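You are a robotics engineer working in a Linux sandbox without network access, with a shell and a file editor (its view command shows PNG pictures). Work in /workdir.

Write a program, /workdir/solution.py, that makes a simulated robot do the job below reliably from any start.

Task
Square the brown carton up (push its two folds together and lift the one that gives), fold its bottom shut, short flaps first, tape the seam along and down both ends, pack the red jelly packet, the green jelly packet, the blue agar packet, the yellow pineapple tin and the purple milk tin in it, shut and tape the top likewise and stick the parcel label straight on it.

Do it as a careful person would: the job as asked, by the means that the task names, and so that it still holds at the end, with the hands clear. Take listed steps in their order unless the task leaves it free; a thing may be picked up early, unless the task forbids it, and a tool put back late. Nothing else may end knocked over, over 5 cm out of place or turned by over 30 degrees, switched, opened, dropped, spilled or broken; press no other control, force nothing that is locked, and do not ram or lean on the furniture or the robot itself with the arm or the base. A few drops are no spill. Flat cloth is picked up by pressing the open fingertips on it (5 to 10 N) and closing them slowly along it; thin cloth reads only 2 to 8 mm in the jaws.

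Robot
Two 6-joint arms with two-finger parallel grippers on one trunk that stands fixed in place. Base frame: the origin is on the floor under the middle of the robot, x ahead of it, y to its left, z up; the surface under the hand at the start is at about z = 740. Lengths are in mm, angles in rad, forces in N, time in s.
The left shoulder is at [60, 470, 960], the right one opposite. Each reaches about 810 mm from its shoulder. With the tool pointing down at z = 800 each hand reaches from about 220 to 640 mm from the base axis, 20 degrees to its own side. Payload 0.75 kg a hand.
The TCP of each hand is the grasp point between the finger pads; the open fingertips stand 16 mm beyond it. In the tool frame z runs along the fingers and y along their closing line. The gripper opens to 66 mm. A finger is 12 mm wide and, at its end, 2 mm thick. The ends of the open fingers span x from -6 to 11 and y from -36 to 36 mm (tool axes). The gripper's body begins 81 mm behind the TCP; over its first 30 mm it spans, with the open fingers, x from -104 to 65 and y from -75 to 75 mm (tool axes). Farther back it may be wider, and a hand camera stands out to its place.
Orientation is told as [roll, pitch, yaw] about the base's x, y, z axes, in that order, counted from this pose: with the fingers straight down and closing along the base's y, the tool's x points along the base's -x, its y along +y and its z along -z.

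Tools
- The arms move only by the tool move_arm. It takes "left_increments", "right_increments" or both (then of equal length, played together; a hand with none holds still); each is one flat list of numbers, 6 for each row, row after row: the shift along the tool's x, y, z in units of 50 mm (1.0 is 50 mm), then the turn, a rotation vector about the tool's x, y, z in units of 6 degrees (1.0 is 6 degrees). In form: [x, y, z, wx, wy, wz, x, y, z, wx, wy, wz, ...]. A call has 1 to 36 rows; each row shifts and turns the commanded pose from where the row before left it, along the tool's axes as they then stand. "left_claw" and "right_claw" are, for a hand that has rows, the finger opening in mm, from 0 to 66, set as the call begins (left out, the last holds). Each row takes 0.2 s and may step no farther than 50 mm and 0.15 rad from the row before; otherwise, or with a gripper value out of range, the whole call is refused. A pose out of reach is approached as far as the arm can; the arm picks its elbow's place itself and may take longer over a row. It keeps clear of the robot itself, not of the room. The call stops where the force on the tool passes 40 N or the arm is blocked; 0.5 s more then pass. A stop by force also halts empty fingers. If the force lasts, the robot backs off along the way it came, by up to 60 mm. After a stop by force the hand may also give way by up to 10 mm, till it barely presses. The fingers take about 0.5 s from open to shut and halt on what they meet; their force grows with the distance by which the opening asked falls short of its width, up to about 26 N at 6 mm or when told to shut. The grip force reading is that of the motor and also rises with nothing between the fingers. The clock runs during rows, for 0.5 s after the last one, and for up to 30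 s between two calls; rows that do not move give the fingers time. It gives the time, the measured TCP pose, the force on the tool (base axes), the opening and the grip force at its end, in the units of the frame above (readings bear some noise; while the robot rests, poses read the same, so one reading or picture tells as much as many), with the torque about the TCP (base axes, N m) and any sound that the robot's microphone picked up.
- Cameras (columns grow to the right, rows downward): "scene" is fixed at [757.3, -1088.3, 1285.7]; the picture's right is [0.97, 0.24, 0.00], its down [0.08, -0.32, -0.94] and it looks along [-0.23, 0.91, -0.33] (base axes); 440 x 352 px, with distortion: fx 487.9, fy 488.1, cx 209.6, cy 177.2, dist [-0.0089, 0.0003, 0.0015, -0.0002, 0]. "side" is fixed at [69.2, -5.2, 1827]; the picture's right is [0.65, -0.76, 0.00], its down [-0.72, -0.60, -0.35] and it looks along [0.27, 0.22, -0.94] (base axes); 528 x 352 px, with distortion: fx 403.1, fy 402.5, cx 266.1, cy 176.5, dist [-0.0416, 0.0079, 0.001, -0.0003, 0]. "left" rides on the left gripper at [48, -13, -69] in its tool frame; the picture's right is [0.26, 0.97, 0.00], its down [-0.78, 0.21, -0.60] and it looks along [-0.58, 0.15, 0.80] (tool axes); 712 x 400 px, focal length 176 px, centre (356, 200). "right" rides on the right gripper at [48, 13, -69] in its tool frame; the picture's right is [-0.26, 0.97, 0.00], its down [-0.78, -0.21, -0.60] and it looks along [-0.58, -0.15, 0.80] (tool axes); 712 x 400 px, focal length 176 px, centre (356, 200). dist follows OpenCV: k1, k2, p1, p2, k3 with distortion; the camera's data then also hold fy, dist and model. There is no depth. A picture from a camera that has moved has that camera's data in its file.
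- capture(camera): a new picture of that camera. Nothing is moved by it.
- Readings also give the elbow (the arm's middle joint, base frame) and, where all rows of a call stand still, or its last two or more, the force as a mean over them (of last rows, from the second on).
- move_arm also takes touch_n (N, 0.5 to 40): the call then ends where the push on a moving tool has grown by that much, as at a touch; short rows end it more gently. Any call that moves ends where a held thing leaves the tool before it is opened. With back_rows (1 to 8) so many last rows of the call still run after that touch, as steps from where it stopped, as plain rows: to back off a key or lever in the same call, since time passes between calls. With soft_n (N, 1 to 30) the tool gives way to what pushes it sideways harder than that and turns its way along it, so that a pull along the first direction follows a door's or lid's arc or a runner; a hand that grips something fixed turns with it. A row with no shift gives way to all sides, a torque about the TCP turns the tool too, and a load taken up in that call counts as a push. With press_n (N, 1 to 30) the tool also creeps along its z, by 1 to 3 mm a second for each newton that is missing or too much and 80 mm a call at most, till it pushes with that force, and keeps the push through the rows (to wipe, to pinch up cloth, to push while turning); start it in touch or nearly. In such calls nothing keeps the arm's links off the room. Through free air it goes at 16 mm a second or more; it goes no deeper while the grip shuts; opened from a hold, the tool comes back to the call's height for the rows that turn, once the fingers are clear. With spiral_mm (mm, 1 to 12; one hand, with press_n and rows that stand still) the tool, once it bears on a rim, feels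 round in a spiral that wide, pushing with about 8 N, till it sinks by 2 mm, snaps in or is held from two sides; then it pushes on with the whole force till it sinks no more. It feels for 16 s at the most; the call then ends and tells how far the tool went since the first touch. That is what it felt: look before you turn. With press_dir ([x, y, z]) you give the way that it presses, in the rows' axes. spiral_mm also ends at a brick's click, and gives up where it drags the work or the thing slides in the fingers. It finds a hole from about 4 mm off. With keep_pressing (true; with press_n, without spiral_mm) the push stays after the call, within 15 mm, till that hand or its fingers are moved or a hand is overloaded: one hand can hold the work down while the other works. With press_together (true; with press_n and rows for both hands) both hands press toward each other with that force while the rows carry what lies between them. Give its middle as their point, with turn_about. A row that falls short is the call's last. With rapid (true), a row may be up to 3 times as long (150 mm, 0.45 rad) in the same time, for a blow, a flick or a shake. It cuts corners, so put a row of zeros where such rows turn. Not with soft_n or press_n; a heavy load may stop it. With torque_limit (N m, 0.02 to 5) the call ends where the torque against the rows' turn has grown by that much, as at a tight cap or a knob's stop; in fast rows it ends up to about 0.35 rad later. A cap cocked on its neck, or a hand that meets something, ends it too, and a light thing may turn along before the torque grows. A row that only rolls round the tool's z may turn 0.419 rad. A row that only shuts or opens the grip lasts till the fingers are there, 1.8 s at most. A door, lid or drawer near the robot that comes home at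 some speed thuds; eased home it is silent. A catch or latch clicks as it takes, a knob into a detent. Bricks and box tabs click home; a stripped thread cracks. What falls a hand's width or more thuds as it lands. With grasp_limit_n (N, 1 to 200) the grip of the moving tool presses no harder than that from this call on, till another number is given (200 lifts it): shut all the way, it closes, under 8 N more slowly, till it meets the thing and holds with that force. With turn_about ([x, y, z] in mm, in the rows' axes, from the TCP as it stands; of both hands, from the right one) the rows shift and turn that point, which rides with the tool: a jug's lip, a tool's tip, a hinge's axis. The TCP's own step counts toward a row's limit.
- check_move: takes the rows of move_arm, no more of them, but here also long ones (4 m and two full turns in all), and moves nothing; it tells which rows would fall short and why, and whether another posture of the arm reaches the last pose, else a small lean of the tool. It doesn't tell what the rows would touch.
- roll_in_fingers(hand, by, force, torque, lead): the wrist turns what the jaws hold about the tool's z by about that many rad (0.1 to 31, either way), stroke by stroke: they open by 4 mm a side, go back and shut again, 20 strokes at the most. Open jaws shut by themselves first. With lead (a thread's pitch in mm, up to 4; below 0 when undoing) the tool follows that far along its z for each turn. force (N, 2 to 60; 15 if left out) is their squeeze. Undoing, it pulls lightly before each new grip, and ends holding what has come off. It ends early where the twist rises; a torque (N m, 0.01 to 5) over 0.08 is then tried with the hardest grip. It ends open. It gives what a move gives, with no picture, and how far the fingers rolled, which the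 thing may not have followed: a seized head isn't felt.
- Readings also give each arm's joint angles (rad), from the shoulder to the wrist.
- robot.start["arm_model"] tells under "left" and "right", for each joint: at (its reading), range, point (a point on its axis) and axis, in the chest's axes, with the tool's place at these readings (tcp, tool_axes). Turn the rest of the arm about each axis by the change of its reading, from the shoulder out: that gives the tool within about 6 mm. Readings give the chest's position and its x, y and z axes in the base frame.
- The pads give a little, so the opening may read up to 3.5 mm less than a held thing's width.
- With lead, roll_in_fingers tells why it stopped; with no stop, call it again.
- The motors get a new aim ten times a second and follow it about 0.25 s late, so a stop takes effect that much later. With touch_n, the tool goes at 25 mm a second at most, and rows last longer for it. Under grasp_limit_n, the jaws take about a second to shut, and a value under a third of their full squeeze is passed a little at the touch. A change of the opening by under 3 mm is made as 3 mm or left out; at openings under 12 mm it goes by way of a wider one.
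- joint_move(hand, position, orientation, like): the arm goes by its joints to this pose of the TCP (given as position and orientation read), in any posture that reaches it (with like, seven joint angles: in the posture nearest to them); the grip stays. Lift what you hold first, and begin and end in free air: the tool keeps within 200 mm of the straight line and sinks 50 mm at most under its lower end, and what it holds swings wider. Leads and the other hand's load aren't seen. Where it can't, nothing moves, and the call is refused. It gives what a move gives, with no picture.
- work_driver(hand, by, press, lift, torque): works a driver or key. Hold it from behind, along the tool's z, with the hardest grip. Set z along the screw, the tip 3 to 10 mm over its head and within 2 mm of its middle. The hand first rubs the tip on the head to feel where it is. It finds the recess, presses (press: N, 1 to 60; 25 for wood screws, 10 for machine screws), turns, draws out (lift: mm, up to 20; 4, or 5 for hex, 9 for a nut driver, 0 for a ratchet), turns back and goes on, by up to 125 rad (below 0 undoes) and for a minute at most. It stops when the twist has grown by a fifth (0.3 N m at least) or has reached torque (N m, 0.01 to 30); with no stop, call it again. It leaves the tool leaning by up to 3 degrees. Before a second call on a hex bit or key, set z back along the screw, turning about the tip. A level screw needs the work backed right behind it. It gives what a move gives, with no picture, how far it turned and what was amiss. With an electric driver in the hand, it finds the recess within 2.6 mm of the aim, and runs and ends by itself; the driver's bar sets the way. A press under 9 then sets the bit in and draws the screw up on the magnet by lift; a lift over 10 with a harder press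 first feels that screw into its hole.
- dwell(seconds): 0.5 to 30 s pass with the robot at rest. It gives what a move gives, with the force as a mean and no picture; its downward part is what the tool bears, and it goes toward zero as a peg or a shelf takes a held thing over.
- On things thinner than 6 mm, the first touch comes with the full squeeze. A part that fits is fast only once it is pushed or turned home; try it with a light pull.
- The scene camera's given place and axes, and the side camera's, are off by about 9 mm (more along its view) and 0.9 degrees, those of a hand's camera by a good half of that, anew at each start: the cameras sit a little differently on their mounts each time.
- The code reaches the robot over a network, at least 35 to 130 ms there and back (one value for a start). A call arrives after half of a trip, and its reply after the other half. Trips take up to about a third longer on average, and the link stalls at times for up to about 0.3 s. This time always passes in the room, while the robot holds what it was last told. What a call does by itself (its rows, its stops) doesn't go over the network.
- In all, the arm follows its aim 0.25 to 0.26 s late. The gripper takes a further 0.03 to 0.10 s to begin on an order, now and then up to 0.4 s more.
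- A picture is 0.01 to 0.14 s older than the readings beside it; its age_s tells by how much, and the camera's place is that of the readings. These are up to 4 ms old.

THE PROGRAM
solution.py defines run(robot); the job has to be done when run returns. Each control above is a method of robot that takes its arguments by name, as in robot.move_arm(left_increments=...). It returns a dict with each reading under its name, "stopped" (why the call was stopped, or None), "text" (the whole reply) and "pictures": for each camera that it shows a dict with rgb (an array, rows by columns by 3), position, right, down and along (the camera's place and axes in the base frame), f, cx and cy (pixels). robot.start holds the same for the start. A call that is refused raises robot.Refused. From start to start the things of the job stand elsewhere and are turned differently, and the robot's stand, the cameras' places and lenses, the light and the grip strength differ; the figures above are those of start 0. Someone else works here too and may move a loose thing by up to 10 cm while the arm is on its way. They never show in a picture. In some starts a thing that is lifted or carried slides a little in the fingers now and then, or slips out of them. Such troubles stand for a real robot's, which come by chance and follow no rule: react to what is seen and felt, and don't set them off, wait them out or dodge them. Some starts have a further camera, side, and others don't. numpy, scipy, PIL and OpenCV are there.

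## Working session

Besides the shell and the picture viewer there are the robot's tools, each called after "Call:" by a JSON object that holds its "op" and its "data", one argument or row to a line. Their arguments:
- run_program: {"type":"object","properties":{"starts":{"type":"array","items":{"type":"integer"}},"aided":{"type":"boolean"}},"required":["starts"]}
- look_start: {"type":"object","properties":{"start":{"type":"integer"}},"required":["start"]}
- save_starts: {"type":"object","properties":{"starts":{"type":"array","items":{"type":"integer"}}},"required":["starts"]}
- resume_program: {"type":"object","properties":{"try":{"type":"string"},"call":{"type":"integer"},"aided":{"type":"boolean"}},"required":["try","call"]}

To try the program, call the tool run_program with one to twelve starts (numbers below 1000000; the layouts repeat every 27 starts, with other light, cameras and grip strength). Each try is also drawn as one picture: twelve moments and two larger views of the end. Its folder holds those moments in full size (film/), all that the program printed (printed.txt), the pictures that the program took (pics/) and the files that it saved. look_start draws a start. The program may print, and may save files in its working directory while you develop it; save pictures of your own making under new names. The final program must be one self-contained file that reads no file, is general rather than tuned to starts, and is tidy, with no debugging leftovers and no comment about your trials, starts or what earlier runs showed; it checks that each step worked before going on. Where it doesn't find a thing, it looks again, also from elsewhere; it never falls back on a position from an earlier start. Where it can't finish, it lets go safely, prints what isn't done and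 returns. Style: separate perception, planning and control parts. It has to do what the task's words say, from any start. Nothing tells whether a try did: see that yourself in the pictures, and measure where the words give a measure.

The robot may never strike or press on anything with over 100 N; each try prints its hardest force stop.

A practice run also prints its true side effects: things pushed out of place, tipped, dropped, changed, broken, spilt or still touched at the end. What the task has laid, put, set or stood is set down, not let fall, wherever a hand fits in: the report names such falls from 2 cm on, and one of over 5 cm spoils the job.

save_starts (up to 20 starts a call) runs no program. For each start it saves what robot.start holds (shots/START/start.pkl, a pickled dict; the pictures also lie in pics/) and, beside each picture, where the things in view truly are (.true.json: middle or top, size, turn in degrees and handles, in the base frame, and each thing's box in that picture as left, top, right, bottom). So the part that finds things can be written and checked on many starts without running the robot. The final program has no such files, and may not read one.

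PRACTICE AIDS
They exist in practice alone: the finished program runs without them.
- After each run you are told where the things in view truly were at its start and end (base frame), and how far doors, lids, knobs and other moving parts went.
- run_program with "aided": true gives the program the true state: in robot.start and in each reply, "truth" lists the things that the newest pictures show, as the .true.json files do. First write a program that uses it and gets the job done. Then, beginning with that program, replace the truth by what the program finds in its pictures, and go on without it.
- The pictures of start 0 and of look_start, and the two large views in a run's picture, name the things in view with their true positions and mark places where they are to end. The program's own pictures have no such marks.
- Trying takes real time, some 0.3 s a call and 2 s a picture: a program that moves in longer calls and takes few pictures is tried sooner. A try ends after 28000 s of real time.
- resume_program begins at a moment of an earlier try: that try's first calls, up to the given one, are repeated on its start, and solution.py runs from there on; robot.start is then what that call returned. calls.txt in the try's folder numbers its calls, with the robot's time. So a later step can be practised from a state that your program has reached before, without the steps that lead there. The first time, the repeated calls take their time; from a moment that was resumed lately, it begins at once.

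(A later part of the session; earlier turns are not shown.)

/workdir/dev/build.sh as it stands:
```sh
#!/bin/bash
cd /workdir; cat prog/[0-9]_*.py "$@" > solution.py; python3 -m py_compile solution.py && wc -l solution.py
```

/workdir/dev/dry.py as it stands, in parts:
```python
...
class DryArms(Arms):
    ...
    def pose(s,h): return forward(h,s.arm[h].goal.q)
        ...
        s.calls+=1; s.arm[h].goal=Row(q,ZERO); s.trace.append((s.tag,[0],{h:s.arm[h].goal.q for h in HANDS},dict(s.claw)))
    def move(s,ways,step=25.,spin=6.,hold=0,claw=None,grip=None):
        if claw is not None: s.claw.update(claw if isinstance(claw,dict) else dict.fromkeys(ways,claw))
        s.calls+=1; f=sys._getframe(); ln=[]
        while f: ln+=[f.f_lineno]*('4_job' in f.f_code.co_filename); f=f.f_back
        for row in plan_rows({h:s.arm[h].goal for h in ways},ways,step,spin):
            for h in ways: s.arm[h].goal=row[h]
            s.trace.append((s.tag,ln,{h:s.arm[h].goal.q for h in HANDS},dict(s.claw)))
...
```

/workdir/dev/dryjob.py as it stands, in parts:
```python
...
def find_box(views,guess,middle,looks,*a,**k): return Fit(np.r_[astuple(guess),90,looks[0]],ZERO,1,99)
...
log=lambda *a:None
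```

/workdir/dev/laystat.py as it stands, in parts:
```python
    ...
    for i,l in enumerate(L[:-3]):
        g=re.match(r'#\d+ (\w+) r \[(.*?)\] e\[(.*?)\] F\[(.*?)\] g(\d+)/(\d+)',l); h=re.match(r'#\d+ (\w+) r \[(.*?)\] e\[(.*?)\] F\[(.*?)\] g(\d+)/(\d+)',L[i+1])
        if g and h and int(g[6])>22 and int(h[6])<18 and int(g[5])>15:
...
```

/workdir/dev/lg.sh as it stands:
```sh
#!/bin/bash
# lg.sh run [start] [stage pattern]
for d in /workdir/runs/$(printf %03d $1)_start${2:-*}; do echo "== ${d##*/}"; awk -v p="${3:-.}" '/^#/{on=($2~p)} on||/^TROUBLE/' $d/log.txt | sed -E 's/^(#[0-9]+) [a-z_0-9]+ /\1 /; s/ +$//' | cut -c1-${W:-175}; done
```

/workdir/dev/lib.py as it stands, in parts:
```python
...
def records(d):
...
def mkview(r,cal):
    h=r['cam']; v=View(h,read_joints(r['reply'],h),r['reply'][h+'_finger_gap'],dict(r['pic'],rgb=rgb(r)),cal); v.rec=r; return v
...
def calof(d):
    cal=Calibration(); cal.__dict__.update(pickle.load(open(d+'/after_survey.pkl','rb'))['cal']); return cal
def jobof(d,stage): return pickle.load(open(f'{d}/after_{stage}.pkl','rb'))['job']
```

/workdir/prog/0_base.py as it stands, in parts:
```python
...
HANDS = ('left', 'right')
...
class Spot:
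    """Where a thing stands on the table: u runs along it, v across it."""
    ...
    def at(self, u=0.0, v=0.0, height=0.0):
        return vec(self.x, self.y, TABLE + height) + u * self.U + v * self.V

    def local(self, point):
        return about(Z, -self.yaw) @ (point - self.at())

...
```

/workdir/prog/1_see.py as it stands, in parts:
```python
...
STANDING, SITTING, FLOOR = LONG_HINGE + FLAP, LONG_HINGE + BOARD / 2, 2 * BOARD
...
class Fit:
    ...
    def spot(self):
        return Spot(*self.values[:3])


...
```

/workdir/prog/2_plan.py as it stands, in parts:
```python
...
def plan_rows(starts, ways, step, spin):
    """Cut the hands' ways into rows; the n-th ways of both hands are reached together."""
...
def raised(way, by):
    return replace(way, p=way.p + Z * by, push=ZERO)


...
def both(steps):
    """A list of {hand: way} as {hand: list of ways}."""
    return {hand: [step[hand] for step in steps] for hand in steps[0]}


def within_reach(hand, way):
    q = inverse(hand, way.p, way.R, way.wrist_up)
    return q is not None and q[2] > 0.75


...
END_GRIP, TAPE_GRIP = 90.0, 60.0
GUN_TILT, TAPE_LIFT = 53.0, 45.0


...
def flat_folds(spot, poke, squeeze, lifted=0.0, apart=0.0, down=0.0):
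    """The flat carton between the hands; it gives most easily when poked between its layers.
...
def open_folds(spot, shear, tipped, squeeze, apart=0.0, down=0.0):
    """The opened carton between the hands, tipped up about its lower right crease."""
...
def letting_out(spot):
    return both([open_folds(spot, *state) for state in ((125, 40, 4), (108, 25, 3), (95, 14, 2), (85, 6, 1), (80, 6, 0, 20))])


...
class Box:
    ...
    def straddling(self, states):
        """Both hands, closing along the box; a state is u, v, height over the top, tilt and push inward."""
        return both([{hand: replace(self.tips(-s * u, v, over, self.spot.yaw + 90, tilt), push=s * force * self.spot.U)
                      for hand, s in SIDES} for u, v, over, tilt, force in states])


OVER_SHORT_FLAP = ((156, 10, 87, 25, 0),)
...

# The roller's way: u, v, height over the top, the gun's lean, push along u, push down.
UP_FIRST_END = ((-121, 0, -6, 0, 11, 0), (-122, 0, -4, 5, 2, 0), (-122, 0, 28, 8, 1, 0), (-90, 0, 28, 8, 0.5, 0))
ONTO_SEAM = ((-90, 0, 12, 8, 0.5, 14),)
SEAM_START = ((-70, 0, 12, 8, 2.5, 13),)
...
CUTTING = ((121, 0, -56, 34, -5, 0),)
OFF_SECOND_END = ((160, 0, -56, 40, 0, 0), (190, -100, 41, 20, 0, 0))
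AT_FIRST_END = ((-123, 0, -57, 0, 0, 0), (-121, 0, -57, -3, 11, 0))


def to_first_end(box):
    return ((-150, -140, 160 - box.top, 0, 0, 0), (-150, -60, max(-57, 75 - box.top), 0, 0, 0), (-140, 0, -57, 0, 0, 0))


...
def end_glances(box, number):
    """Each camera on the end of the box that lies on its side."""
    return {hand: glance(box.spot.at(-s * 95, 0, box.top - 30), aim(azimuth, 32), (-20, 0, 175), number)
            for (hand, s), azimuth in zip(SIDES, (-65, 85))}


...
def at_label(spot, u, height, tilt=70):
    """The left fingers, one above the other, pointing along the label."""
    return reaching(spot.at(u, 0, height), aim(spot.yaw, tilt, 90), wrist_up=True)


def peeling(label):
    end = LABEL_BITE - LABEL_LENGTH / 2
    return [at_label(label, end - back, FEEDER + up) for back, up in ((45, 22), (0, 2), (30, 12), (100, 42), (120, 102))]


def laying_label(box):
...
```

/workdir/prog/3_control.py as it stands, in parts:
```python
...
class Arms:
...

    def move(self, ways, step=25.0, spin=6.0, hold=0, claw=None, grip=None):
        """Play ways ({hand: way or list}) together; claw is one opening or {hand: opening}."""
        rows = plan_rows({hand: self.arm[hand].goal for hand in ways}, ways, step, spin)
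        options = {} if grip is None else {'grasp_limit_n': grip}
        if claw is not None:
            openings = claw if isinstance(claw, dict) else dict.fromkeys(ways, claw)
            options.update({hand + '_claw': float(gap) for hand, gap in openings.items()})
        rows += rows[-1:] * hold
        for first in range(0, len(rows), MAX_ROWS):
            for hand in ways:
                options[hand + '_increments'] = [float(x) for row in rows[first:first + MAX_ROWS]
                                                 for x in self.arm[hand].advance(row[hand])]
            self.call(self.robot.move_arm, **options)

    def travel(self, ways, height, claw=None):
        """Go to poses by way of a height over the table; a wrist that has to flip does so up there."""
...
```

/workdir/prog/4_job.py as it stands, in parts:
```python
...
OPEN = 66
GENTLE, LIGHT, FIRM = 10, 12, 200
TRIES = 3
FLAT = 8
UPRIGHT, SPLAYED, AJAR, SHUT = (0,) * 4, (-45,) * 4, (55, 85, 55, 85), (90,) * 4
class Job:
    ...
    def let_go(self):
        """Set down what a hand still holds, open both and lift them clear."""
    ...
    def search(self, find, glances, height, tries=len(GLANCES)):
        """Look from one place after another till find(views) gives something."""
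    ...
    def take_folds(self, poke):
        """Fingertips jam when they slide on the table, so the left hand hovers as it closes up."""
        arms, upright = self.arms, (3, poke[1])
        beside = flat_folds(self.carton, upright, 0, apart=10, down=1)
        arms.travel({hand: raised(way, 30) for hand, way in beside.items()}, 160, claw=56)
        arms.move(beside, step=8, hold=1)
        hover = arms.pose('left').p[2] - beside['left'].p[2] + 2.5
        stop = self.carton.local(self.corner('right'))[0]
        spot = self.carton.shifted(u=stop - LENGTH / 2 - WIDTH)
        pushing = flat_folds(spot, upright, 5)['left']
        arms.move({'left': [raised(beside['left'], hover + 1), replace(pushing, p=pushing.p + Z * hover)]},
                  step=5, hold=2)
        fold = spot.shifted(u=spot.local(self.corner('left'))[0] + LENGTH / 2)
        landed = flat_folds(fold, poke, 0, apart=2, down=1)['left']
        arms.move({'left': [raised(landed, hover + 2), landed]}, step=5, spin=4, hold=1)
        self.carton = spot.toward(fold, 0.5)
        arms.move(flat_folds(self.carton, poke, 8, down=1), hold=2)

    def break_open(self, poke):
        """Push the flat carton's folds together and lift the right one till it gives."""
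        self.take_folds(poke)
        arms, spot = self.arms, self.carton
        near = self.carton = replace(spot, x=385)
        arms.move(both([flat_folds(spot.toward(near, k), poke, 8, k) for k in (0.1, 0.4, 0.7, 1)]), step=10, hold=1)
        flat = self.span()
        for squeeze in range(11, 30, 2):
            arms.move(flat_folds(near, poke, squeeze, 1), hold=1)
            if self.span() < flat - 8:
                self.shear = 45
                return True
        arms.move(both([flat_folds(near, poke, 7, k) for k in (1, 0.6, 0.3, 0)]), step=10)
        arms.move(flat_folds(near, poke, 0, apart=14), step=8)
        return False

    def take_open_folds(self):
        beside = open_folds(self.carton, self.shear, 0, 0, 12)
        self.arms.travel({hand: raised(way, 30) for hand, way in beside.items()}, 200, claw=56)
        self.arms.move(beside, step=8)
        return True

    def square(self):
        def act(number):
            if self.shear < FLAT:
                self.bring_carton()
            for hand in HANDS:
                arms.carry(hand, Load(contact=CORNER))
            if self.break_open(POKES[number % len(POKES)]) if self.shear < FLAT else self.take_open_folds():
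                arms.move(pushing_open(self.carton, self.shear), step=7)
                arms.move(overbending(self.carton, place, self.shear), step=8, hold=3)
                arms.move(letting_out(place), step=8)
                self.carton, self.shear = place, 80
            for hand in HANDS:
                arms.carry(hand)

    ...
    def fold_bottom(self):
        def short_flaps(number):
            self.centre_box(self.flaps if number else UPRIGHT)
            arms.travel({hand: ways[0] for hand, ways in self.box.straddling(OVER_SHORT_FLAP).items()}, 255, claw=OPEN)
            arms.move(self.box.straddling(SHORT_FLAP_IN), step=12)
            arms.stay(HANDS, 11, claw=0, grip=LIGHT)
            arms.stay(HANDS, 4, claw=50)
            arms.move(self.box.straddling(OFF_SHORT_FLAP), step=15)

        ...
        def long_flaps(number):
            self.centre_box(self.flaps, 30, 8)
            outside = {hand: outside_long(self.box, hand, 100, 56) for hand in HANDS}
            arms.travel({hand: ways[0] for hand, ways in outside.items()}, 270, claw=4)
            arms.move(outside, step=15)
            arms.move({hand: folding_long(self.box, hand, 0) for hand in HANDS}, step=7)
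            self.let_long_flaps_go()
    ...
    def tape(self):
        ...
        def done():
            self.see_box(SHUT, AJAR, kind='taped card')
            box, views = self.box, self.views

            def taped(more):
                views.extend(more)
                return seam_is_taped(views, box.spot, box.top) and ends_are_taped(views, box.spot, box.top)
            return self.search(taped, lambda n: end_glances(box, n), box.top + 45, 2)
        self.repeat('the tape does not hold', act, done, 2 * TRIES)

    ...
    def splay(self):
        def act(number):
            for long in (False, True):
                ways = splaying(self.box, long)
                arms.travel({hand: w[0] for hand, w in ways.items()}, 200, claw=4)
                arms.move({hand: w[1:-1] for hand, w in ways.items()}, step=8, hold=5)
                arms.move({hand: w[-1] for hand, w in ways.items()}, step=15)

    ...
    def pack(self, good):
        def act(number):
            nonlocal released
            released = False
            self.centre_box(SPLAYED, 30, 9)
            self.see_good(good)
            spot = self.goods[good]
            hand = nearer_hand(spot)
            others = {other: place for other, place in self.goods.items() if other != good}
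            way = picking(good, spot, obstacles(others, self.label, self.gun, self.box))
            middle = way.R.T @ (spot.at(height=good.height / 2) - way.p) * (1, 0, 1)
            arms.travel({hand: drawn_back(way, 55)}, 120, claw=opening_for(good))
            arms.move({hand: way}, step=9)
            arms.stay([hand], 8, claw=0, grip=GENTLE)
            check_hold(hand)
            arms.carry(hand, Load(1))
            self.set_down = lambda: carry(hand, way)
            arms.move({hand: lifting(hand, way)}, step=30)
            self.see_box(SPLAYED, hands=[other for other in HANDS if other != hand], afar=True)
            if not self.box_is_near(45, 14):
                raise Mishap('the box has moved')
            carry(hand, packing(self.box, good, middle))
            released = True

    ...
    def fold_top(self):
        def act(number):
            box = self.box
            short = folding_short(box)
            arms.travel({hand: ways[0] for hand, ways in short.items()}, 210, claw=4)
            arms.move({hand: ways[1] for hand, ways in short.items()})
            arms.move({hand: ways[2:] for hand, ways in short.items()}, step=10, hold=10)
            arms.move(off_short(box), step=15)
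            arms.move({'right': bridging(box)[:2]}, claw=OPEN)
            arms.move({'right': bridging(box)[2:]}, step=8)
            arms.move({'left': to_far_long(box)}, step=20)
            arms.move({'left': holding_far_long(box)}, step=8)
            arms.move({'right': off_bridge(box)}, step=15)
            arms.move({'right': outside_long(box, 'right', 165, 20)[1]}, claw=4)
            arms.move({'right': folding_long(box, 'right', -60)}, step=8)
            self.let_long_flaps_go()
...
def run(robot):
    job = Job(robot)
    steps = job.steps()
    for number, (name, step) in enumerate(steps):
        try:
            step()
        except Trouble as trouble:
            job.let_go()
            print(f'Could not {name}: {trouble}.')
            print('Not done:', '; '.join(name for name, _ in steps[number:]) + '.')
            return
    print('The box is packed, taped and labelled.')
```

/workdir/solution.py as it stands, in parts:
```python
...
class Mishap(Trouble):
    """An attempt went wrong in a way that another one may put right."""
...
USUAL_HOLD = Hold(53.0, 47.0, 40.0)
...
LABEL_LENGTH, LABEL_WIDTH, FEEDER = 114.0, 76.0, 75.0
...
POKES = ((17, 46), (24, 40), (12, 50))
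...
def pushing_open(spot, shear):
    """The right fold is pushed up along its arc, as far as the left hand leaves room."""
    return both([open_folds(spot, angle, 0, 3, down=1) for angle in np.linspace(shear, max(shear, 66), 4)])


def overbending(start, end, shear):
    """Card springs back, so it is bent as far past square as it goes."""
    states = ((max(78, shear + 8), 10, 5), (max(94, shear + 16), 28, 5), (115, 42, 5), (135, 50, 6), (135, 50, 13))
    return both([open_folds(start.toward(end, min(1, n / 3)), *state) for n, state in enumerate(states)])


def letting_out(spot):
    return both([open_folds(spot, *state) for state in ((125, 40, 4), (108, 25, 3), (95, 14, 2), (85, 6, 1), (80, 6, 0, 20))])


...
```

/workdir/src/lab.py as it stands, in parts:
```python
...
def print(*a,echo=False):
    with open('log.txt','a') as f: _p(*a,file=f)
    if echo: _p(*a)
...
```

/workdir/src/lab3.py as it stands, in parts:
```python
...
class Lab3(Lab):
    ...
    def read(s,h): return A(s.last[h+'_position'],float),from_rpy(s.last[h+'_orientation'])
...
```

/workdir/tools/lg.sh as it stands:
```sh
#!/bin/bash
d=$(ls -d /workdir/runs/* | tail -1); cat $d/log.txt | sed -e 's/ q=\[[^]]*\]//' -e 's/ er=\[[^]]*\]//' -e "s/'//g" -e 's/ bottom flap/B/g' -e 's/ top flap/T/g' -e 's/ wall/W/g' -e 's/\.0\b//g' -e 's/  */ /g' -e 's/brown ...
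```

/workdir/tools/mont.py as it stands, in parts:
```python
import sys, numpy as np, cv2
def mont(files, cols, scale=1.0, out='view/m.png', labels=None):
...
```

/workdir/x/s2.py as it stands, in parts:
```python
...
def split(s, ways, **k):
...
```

```bash
cd /workdir && python3 - <<'E'
import re,glob,numpy as np
v=[]
for f in glob.glob('/workdir/runs/10[29]_*/log.txt'):
    L=[l for l in open(f).read().split('\n') if re.match(r'#\d+ fill',l)]
    for i in range(1,len(L)-1):
        g=re.search(r'g(\d+)/(\d+)',L[i+1]); h=re.search(r'g(\d+)/(\d+)',L[i])
        if 8<int(g[2])<16 and int(h[2])<4:
            F=lambda l:np.array(re.search(r'F\[(.*?)\]',l)[1].split(),float)
            v.append(np.linalg.norm(F(L[i])-F(L[i-1])))
print(np.sort(np.round(v)).astype(int))
def sub(f, a, b):
    s = open(f).read(); assert s.count(a) == 1, (f, a, s.count(a)); open(f, 'w').write(s.replace(a, b))
C, J = 'prog/3_control.py', 'prog/4_job.py'
sub(C, '''    def move(self, ways, step=25.0, spin=6.0, hold=0, claw=None, grip=None):
        """Play ways ({hand: way or list}) together; claw is one opening or {hand: opening}."""
        rows = plan_rows({hand: self.arm[hand].goal for hand in ways}, ways, step, spin)
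        options = {} if grip is None else {'grasp_limit_n': grip}
''', '''    def move(self, ways, step=25.0, spin=6.0, hold=0, claw=None, grip=None, touch=None):
        """Play ways ({hand: way or list}) together.

        claw is one opening or {hand: opening}; grip limits the squeeze; a push of touch stops the move.
        """
        rows = plan_rows({hand: self.arm[hand].goal for hand in ways}, ways, step, spin)
        options = {name: force for name, force in (('grasp_limit_n', grip), ('touch_n', touch)) if force}
''')
sub(J, "arms.move({hand: way}, step=9)", "arms.move({hand: way}, step=5, touch=BUMP)")
sub(J, "GENTLE, LIGHT, FIRM = 10, 12, 200\n", "GENTLE, LIGHT, FIRM = 10, 12, 200\nBUMP = 20\n")
sub(J, '''        beside = flat_folds(self.carton, upright, 0, apart=10, down=1)
        arms.travel({hand: raised(way, 30) for hand, way in beside.items()}, 160, claw=56)
        arms.move(beside, step=8, hold=1)
''', '''        for apart in (12, 19):
            beside = flat_folds(self.carton, upright, 0, apart=apart, down=1)
            arms.travel({hand: raised(way, 30) for hand, way in beside.items()}, 160, claw=56)
            arms.move(beside, step=8, hold=1)
            if all(arms.pose(hand).p[2] < beside[hand].p[2] + 6 for hand in HANDS):
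                break
''')
sub(J, '''            return self.search(taped, lambda n: end_glances(box, n), box.top + 45, 2)
''', '''            return min(self.flaps[::2]) > 72 and self.search(taped, lambda n: end_glances(box, n), box.top + 45, 2)
''')
E
sed -i 's/claw=None,grip=None):/claw=None,grip=None,touch=None):/' dev/dry.py
grep -h "fit taped card" runs/10[29]_*/log.txt | grep -v None | sed 's/.*\[//; s/\].*//' | awk '{m=$5<$7?$5:$7; if(m>20) print m}' | sort -n | uniq -c | tr '\n' ';'; WATCH="tin packet" dev/go.sh fill ""
```

```text
[ 0  0  0  0  0  1  1  1  1  1  1  1  1  1  1  1  1  1  1  1  1  1  1  1
  1  1  1  1  1  1  2  2  2  2  2  2  2  2  2  2  3  3  3  3  3  3  4  4
  4  4  4  4  4  5  5  5  5  5  5  5  5  5  6  6  6  6  6  6  6  6  6  6
  6  6  6  6  7  7  7  7  7  7  7  7  7  7  7  7  7  7  7  8  8  8  8  8
  8  8  8  8  8  8  9  9  9  9  9  9  9  9  9  9  9  9  9  9  9 10 10 10
 10 10 10 10 10 10 10 10 10 10 10 10 10 10 10 11 11 11 11 11 11]
      4 52;      1 53;      1 54;      1 62;      1 69;      1 71;      1 72;      1 79;      1 84;      3 85;     32 86;     16 87;      4 88;      1 89;      4 90;2435 solution.py
```

Call:
{"op": "resume_program", "data": {
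  "try": "109_start207",
  "call": 200,
  "aided": true
}}

```text
start 207: the program ran to its end; ended at 670 s after 98 calls; force stops 0; side effects: none; picture: runs/110_start207/film.png
truly, at the start (base frame, mm): brown carton middle [497.0, 183.0, 742.0], turned -111.0 degrees; red jelly packet middle [362.0, 437.0, 755.0], turned -110.0 degrees; brown carton inside top [460.0, 197.0, 818.0], turned -111.0 degrees; green jelly packet middle [448.0, 411.0, 755.0], turned -86.0 degrees; blue agar packet middle [477.0, 528.0, 752.0], turned -67.0 degrees; yellow pineapple tin middle [351.0, 531.0, 758.0], turned -106.0 degrees; purple milk tin middle [423.0, -285.0, 757.0], turned -108.0 degrees; parcel label middle [577.0, 463.0, 815.0], turned -76.0 degrees; brown carton back bottom flap middle [364.0, 74.0, 751.0], turned to 0.0 degrees (shut 90.0, open 0.0); brown carton right bottom flap middle [357.0, 44.0, 744.0], turned to -0.0 degrees (shut 90.0, open 0.0); brown carton back wall middle [442.0, 43.0, 751.0], turned to 178.0 degrees (shut 90.0, open 0.0); brown carton front bottom flap middle [419.0, 213.0, 742.0], turned to 0.0 degrees (shut 90.0, open 0.0); brown carton left bottom flap middle [433.0, 240.0, 748.0], turned to 0.0 degrees (shut 90.0, open 0.0); brown carton back top flap middle [521.0, 13.0, 751.0], turned to 0.0 degrees (shut 90.0, open 0.0); brown carton left wall middle [508.0, 211.0, 748.0], turned to 2.0 degrees (shut 90.0, open 0.0); red tape gun middle [510.0, -165.0, 769.0], turned 10.0 degrees
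truly, at the end (base frame, mm): brown carton middle [460.0, 71.0, 787.0], turned -52.0 degrees; red jelly packet middle [464.0, -3.0, 762.0], turned -51.0 degrees; brown carton inside top [399.0, 23.0, 748.0], turned -52.0 degrees; green jelly packet middle [405.0, -50.0, 762.0], turned -53.0 degrees; blue agar packet middle [337.0, 50.0, 759.0], turned -52.0 degrees; yellow pineapple tin middle [387.0, 94.0, 765.0], turned -78.0 degrees; purple milk tin middle [411.0, 37.0, 762.0], turned -141.0 degrees; parcel label middle [577.0, 463.0, 815.0], turned -76.0 degrees; brown carton back top flap middle [323.0, -46.0, 861.0], turned to -42.1 degrees (shut 90.0, open 0.0); brown carton right top flap middle [484.0, -81.0, 859.0], turned to -39.2 degrees (shut 90.0, open 0.0); brown carton back wall middle [343.0, -30.0, 787.0], turned to 92.6 degrees (shut 90.0, open 0.0); brown carton right wall middle [468.0, -63.0, 787.0], turned to 87.4 degrees (shut 90.0, open 0.0); brown carton front top flap middle [477.0, 85.0, 864.0], turned to -36.4 degrees (shut 90.0, open 0.0); brown carton left top flap middle [319.0, 122.0, 859.0], turned to -38.9 degrees (shut 90.0, open 0.0); brown carton right bottom flap middle [443.0, -34.0, 746.0], turned to 90.0 degrees (shut 90.0, open 0.0); brown carton back bottom flap middle [373.0, -6.0, 742.0], turned to 90.2 degrees (shut 90.0, open 0.0)
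truly, parts that move: brown carton back bottom flap turns from 90 (shut) to 0 (open) degrees: 0 at the start, -1.5 to 90.5 on the way, 90.2 at the end; brown carton right bottom flap turns from 90 (shut) to 0 (open) degrees: -0 at the start, -1.6 to 172 on the way, 90 at the end; brown carton back wall turns from 90 (shut) to 0 (open) degrees: 178 at the start, 45 to 178 on the way, 92.6 at the end; brown carton front bottom flap turns from 90 (shut) to 0 (open) degrees: 0 at the start, -1.5 to 90.5 on the way, 90.3 at the end; brown carton left bottom flap turns from 90 (shut) to 0 (open) degrees: 0 at the start, -0.9 to 172 on the way, 90 at the end; brown carton back top flap turns from 90 (shut) to 0 (open) degrees: 0 at the start, -82.1 to 5 on the way, -42.1 at the end; brown carton left wall turns from 90 (shut) to 0 (open) degrees: 2 at the start, 2 to 135 on the way, 87.4 at the end; brown carton left top flap turns from 90 (shut) to 0 (open) degrees: 0 at the start, -76.1 to 0.3 on the way, -38.9 at the end
fill 298;
```

```bash
cd /workdir && W=260 dev/lg.sh 110 | grep -B2 -A2 STOP; for f in runs/10[29]_*/log.txt; do grep -H -A3 "fit taped card" $f | awk -v f=$f '/fit taped card/ && !/None/ {s=$0; sub(/.*\[/,"",s); sub(/\].*/,"",s); n=split(s,a," "); m=a[5]<a[7]?a[5]:a[7]; if(m>55&&m<84){print; getline; print substr($0,1,120); getline; print substr($0,1,120)}}'; done | cut -c10-150
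```

```text
   fit red [ 363  440 -110] m0.87 n59 s0.6
#214 l [372 468 815] e[0 3 -3] F[1 1 4] g61/0
#215 l [368 454 788] e[5 13 19] F[-2 -1 2] g60/0  STOP stopped in row 10 (left hand): the force on the tool changed by as much as was asked; the commanded pose now l
   LETGO Stopped("stopped in row 10 (left hand): the force on the tool changed by as much as was asked; the c
#216 l [368 453 789] e[0 0 0] F[0 0 4] g66/0 | r [363 -117 1008] e[0 0 0] F[-2 -2 -1] g66/0
start178/log.txt:   fit taped card [397   4 -52  93  71  90  87  90] m0.88 n259 s0.4
start178/log.txt-#333 stick_label r [421 -378 1068] e[1 0 2] F[8 2 2] g66/0  
start178/log.txt-#334 stick_label l [506 359 892] e[2 0 -1] F[1 -1 4] g66/0  
start203/log.txt:   fit taped card [397   2 -52  93  83  90  79  88] m0.85 n258 s0.4
start203/log.txt-#340 stick_label r [416 -380 1064] e[-4 -2 -1] F[8 4 3] g66/0  
start203/log.txt-#341 stick_label l [594 410 893] e[-2 3 0] F[2 0 4] g66/0  
start205/log.txt:   fit taped card [393   6 -52  94  69  90  83  90] m0.81 n238 s0.4
start205/log.txt-#340 stick_label r [418 -380 1064] e[-1 -2 -2] F[5 1 0] g66/0  
start205/log.txt-#341 stick_label l [507 360 892] e[1 0 -1] F[2 -1 2] g66/0  
start208/log.txt:   fit taped card [395   3 -52  93  72  91  87  91] m0.86 n258 s0.4
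start208/log.txt-#340 stick_label r [422 -376 1063] e[2 2 -3] F[6 0 2] g66/0  
start208/log.txt-#341 stick_label l [465 349 897] e[-3 0 4] F[1 -2 3] g66/0  
start212/log.txt:   fit taped card [406  20 -51  93  62  91  88  90] m0.80 n260 s0.4
start212/log.txt-#337 stick_label r [419 -381 1067] e[-1 -3 2] F[7 1 2] g66/0  
start212/log.txt-#338 stick_label l [521 347 895] e[2 -1 2] F[1 0 3] g66/0  
```

```bash
cd /workdir && cat > /tmp/t6.py <<'E'
exec(open('/workdir/dev/lib.py').read())
for d in sorted(glob.glob('/workdir/runs/10[29]_*')):
    try: sp=jobof(d,'tape2')['box']
    except Exception: continue
    cal=calof(d); recs=[r for r in records(d) if r['tag']=='stick_label' and r['cam'] in HANDS][:2]
    views=[mkview(r,cal) for r in recs]; spot=Spot(*sp[1][0][1]); out=[]
    for kind in ('taped card','card'):
        f=find_box(views,spot,SITTING,[SHUT],kind)
        out.append('None' if not f else f'{spot.local(f.spot.at())[:2].round(1)} {f.spot.yaw-spot.yaw:.1f} {f.values[4:].round()} m{f.match:.2f}')
    print(d[-3:],' | '.join(out))
E
python3 /tmp/t6.py
```

```text
167 [0.1 0.2] -0.1 [88. 89. 86. 90.] m0.87 | [0.3 0.3] -0.1 [87. 91. 90. 90.] m0.90
169 [ 0.5 -0. ] -0.1 [88. 91. 87. 90.] m0.92 | [ 0.5 -0. ] -0.1 [87. 92. 91. 91.] m0.91
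172 [0.3 0. ] 0.1 [87. 90. 87. 92.] m0.94 | [0.3 0. ] 0.1 [87. 90. 89. 92.] m0.93
178 [ 0.  -0.1] -0.1 [71. 90. 87. 90.] m0.88 | [-0.  -0.1] -0.1 [90. 90. 91. 93.] m0.91
179 [ 0.1 -0.2] 0.0 [91. 89. 90. 89.] m0.84 | [ 0.  -0.1] 0.0 [91. 89. 90. 90.] m0.84
180 [-0.1  0.1] -0.0 [87. 90. 87. 91.] m0.93 | [-0.   0.1] -0.0 [89. 91. 90. 91.] m0.89
181 [-0.1  0. ] -0.1 [88. 89. 86. 92.] m0.86 | [-0. -0.] -0.1 [90. 89. 89. 92.] m0.92
184 [ 0. -0.] -0.0 [88. 90. 86. 93.] m0.92 | [ 0.1 -0. ] -0.0 [87. 91. 90. 93.] m0.90
186 [-0.  -0.1] -0.1 [90. 91. 90. 93.] m0.89 | [-0.1 -0.1] -0.1 [90. 90. 90. 93.] m0.90
187 [-0.   0.1] 0.0 [88. 89. 86. 92.] m0.91 | [-0.1  0.1] 0.0 [91. 90. 90. 92.] m0.89
200 [-0.1 -0.2] -0.0 [87. 88. 87. 92.] m0.91 | [-0.1 -0.2] 0.0 [90. 89. 77. 90.] m0.86
201 [-0.1 -0.1] 0.0 [92. 93. 90. 91.] m0.83 | [-0.1 -0.1] 0.0 [89. 92. 91. 91.] m0.90
202 [ 0.1 -0. ] -0.1 [87. 91. 90. 93.] m0.93 | [ 0.1 -0. ] -0.1 [91. 90. 90. 92.] m0.91
203 [-0.1  0. ] 0.0 [83. 90. 79. 88.] m0.85 | [-0.1  0.1] 0.0 [92. 90. 90. 88.] m0.86
204 [ 0.  -0.1] -0.0 [92. 88. 89. 91.] m0.82 | [ 0.  -0.1] -0.0 [92. 89. 89. 91.] m0.82
205 [0. 0.] -0.1 [69. 90. 83. 90.] m0.81 | [0.4 0.1] -0.1 [88. 89. 83. 90.] m0.87
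206 [ 0.1 -0. ] -0.2 [90. 90. 90. 91.] m0.86 | [ 0.1 -0. ] -0.2 [90. 89. 90. 90.] m0.86
207 [-0.4  0.3] 0.0 [87. 89. 86. 92.] m0.93 | [-0.3  0.3] 0.0 [71. 89. 89. 91.] m0.86
208 [0.1 0.4] -0.1 [72. 91. 87. 91.] m0.86 | [0.1 0.4] -0.1 [90. 91. 91. 92.] m0.88
209 [0.3 0.1] -0.1 [86. 89. 89. 89.] m0.83 | [0.3 0.1] -0.1 [91. 88. 89. 88.] m0.84
212 [ 0.2 -0.2] 0.1 [62. 91. 88. 90.] m0.80 | [ 0.1 -0.2] 0.1 [89. 91. 90. 90.] m0.88
220 [ 0.2 -0.1] -0.0 [88. 91. 88. 91.] m0.91 | [ 0.1 -0.1] -0.0 [87. 92. 90. 91.] m0.92
```

```bash
cd /workdir && sed -i 's/return min(self.flaps\[::2\]) > 72 and self.search(taped, lambda n: end_glances(box, n), box.top + 45, 2)/shut = np.mean(self.flaps[::2]) > 66\n            return shut and self.search(taped, lambda n: end_glances(box, n), box.top + 45, 2)/' prog/4_job.py && dev/build.sh && python3 -m pyflakes solution.py 2>&1 | head; awk 'length>118{print FILENAME": "FNR": "length}' prog/*.py; python3 - <<'E'
import ast,re,collections
src=open('/workdir/solution.py').read(); t=ast.parse(src)
names=set()
for n in ast.walk(t):
    if isinstance(n,(ast.FunctionDef,ast.ClassDef)): names.add(n.name)
for n in t.body:
    if isinstance(n,ast.Assign):
        for x in ast.walk(n.targets[0]):
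            if isinstance(x,ast.Name): names.add(x.id)
    if isinstance(n,(ast.Import,ast.ImportFrom)):
        for a in n.names: names.add(a.asname or a.name)
for n in sorted(names):
    if len(re.findall(r'\b'+n+r'\b',src))<2: print('unused',n)
for f in ast.walk(t):
    if isinstance(f,ast.FunctionDef):
        used={x.id for x in ast.walk(f) if isinstance(x,ast.Name) and isinstance(x.ctx,ast.Load)}
        for a in f.args.args+f.args.kwonlyargs:
            if a.arg not in used and a.arg not in('self',): print('arg',f.name,a.arg)
        st={x.id for x in ast.walk(f) if isinstance(x,ast.Name) and isinstance(x.ctx,ast.Store)}
        for s in st-used-{'_'}: print('local',f.name,s)
E
```

```text
2323 solution.py
python3.13: No module named pyflakes
prog/2_plan.py: 241: 119
prog/2_plan.py: 288: 126
prog/2_plan.py: 362: 119
prog/2_plan.py: 455: 120
prog/2_plan.py: 473: 119
prog/2_plan.py: 655: 121
prog/4_job.py: 371: 119
unused TAPE_LIFT
arg act number
arg act number
arg act number
arg long_flaps number
arg act number
arg act number
arg act number
local act released
arg act number
arg act number
```

```bash
cd /workdir && python3 - <<'E'
def sub(f, a, b):
    s = open(f).read(); assert s.count(a) == 1, (f, a, s.count(a)); open(f, 'w').write(s.replace(a, b))
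P, J = 'prog/2_plan.py', 'prog/4_job.py'
sub(P, "GUN_TILT, TAPE_LIFT = 53.0, 45.0\n", "GUN_TILT = USUAL_HOLD.tilt\n")
sub(P, '''    return both([open_folds(spot, *state) for state in ((125, 40, 4), (108, 25, 3), (95, 14, 2), (85, 6, 1), (80, 6, 0, 20))])
''', '''    states = ((125, 40, 4), (108, 25, 3), (95, 14, 2), (85, 6, 1), (80, 6, 0, 20))
    return both([open_folds(spot, *state) for state in states])
''')
sub(P, '''    return [at_label(label, end - back, FEEDER + up) for back, up in ((45, 22), (0, 2), (30, 12), (100, 42), (120, 102))]
''', '''    return [at_label(label, end - back, FEEDER + up)
            for back, up in ((45, 22), (0, 2), (30, 12), (100, 42), (120, 102))]
''')
sub(P, '''    return ((-150, -140, 160 - box.top, 0, 0, 0), (-150, -60, max(-57, 75 - box.top), 0, 0, 0), (-140, 0, -57, 0, 0, 0))
''', '''    places = ((-150, -140, 160 - box.top), (-150, -60, max(-57, 75 - box.top)), (-140, 0, -57))
    return [(*place, 0, 0, 0) for place in places]
''')
sub(P, '''# The roller's way: u, v, height over the top, the gun's lean, push along u, push down.
UP_FIRST_END''', '''# The roller's way: u, v, height over the top, the gun's lean, push along u, push down.
AT_FIRST_END = ((-123, 0, -57, 0, 0, 0), (-121, 0, -57, -3, 11, 0))
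UP_FIRST_END''')
sub(P, '''(190, -100, 41, 20, 0, 0))
AT_FIRST_END = ((-123, 0, -57, 0, 0, 0), (-121, 0, -57, -3, 11, 0))
''', '''(190, -100, 41, 20, 0, 0))
''')
sub(J, '''        except Trouble as trouble:
            job.let_go()''', '''        except (Trouble, ArithmeticError, ValueError) as trouble:
            job.let_go()''')
sub(J, '''            arms.travel({hand: ways[0] for hand, ways in self.box.straddling(OVER_SHORT_FLAP).items()}, 255, claw=OPEN)
''', '''            arms.travel(firsts(self.box.straddling(OVER_SHORT_FLAP)), 255, claw=OPEN)
''')
sub(J, "arms.travel({hand: ways[0] for hand, ways in outside.items()}, 270, claw=4)", "arms.travel(firsts(outside), 270, claw=4)")
sub(J, "arms.travel({hand: w[0] for hand, w in ways.items()}, 200, claw=4)", "arms.travel(firsts(ways), 200, claw=4)")
sub(J, "arms.travel({hand: ways[0] for hand, ways in short.items()}, 210, claw=4)", "arms.travel(firsts(short), 210, claw=4)")
sub(P, '''def within_reach(hand, way):''', '''def firsts(ways):
    return {hand: series[0] for hand, series in ways.items()}


def within_reach(hand, way):''')
E
python3 dev/dry.py "park_gun square stand_up fold_bottom tape1 turn_box fill fold_top tape2 return_gun stick_label" | tail -18; dev/build.sh; grep -n -i -E "trial|start [0-9]|debug|open\(|pickle|truth" solution.py
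```

```text
('park_gun', 'r reach') 7 layout 13 line [181]
('square', 'l feeder') 14 layout 25 line [276, 39, 285]
('square', 'r purple') 9 layout 14 line [230, 247, 273, 39, 285]
('square', 'r platform') 4 layout 15 line [204, 39, 215, 270, 39, 285]
('stand_up', 'l reach') 4 layout 0 line [304, 39, 310]
('stand_up', 'l platform') -2 layout 6 line [302, 39, 310]
('stand_up', 'r reach') 4 layout 0 line [304, 39, 310]
('stand_up', 'r platform') -2 layout 7 line [302, 39, 310]
('fill', 'hands') 4 layout 0 line [503, 39, 510, 566]
('fill', 'l reach') 9 layout 10 line [545, 540, 39, 562, 568]
('fill', 'l feeder') 0 layout 9 line [531, 39, 562, 568]
('fill', 'l platform') 10 layout 4 line [531, 39, 562, 568]
('fill', 'r reach') 13 layout 0 line [545, 540, 39, 562, 568]
('fold_top', 'hands') 12 layout 0 line [581, 39, 589]
('stick_label', 'l platform') 0 layout 0 line [612, 39, 625]
calls 313 rows 2574
2330 solution.py
1129:def pushing_open(spot, shear):
1933:    def break_open(self, poke):
1961:            if self.break_open(POKES[number % len(POKES)]) if self.shear < FLAT else self.take_open_folds():
1962:                arms.move(pushing_open(self.carton, self.shear), step=7)
```

```bash
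cd /workdir && python3 - <<'E'
def sub(f, a, b):
    s = open(f).read(); assert s.count(a) == 1, (f, a, s.count(a)); open(f, 'w').write(s.replace(a, b))
J = 'prog/4_job.py'
sub(J, '''                self.shear = 45
                return True
''', '''                self.shear = 45
                return
''')
sub(J, '''apart=14), step=8)
        return False
''', '''apart=14), step=8)
        raise Mishap('the fold does not give')
''')
sub(J, '''        self.arms.move(beside, step=8)
        return True
''', '''        self.arms.move(beside, step=8)
''')
sub(J, '''            if self.break_open(POKES[number % len(POKES)]) if self.shear < FLAT else self.take_open_folds():
                arms.move(pushing_open(self.carton, self.shear), step=7)
                arms.move(overbending(self.carton, place, self.shear), step=8, hold=3)
                arms.move(letting_out(place), step=8)
                self.carton, self.shear = place, 80
''', '''            if self.shear < FLAT:
                self.break_open(POKES[number % len(POKES)])
            else:
                self.take_open_folds()
            arms.move(pushing_open(self.carton, self.shear), step=7)
            arms.move(overbending(self.carton, place, self.shear), step=8, hold=3)
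            arms.move(letting_out(place), step=8)
            self.carton, self.shear = place, 80
''')
E
dev/build.sh; cp solution.py x/final_v1.py
```

```text
2332 solution.py
```

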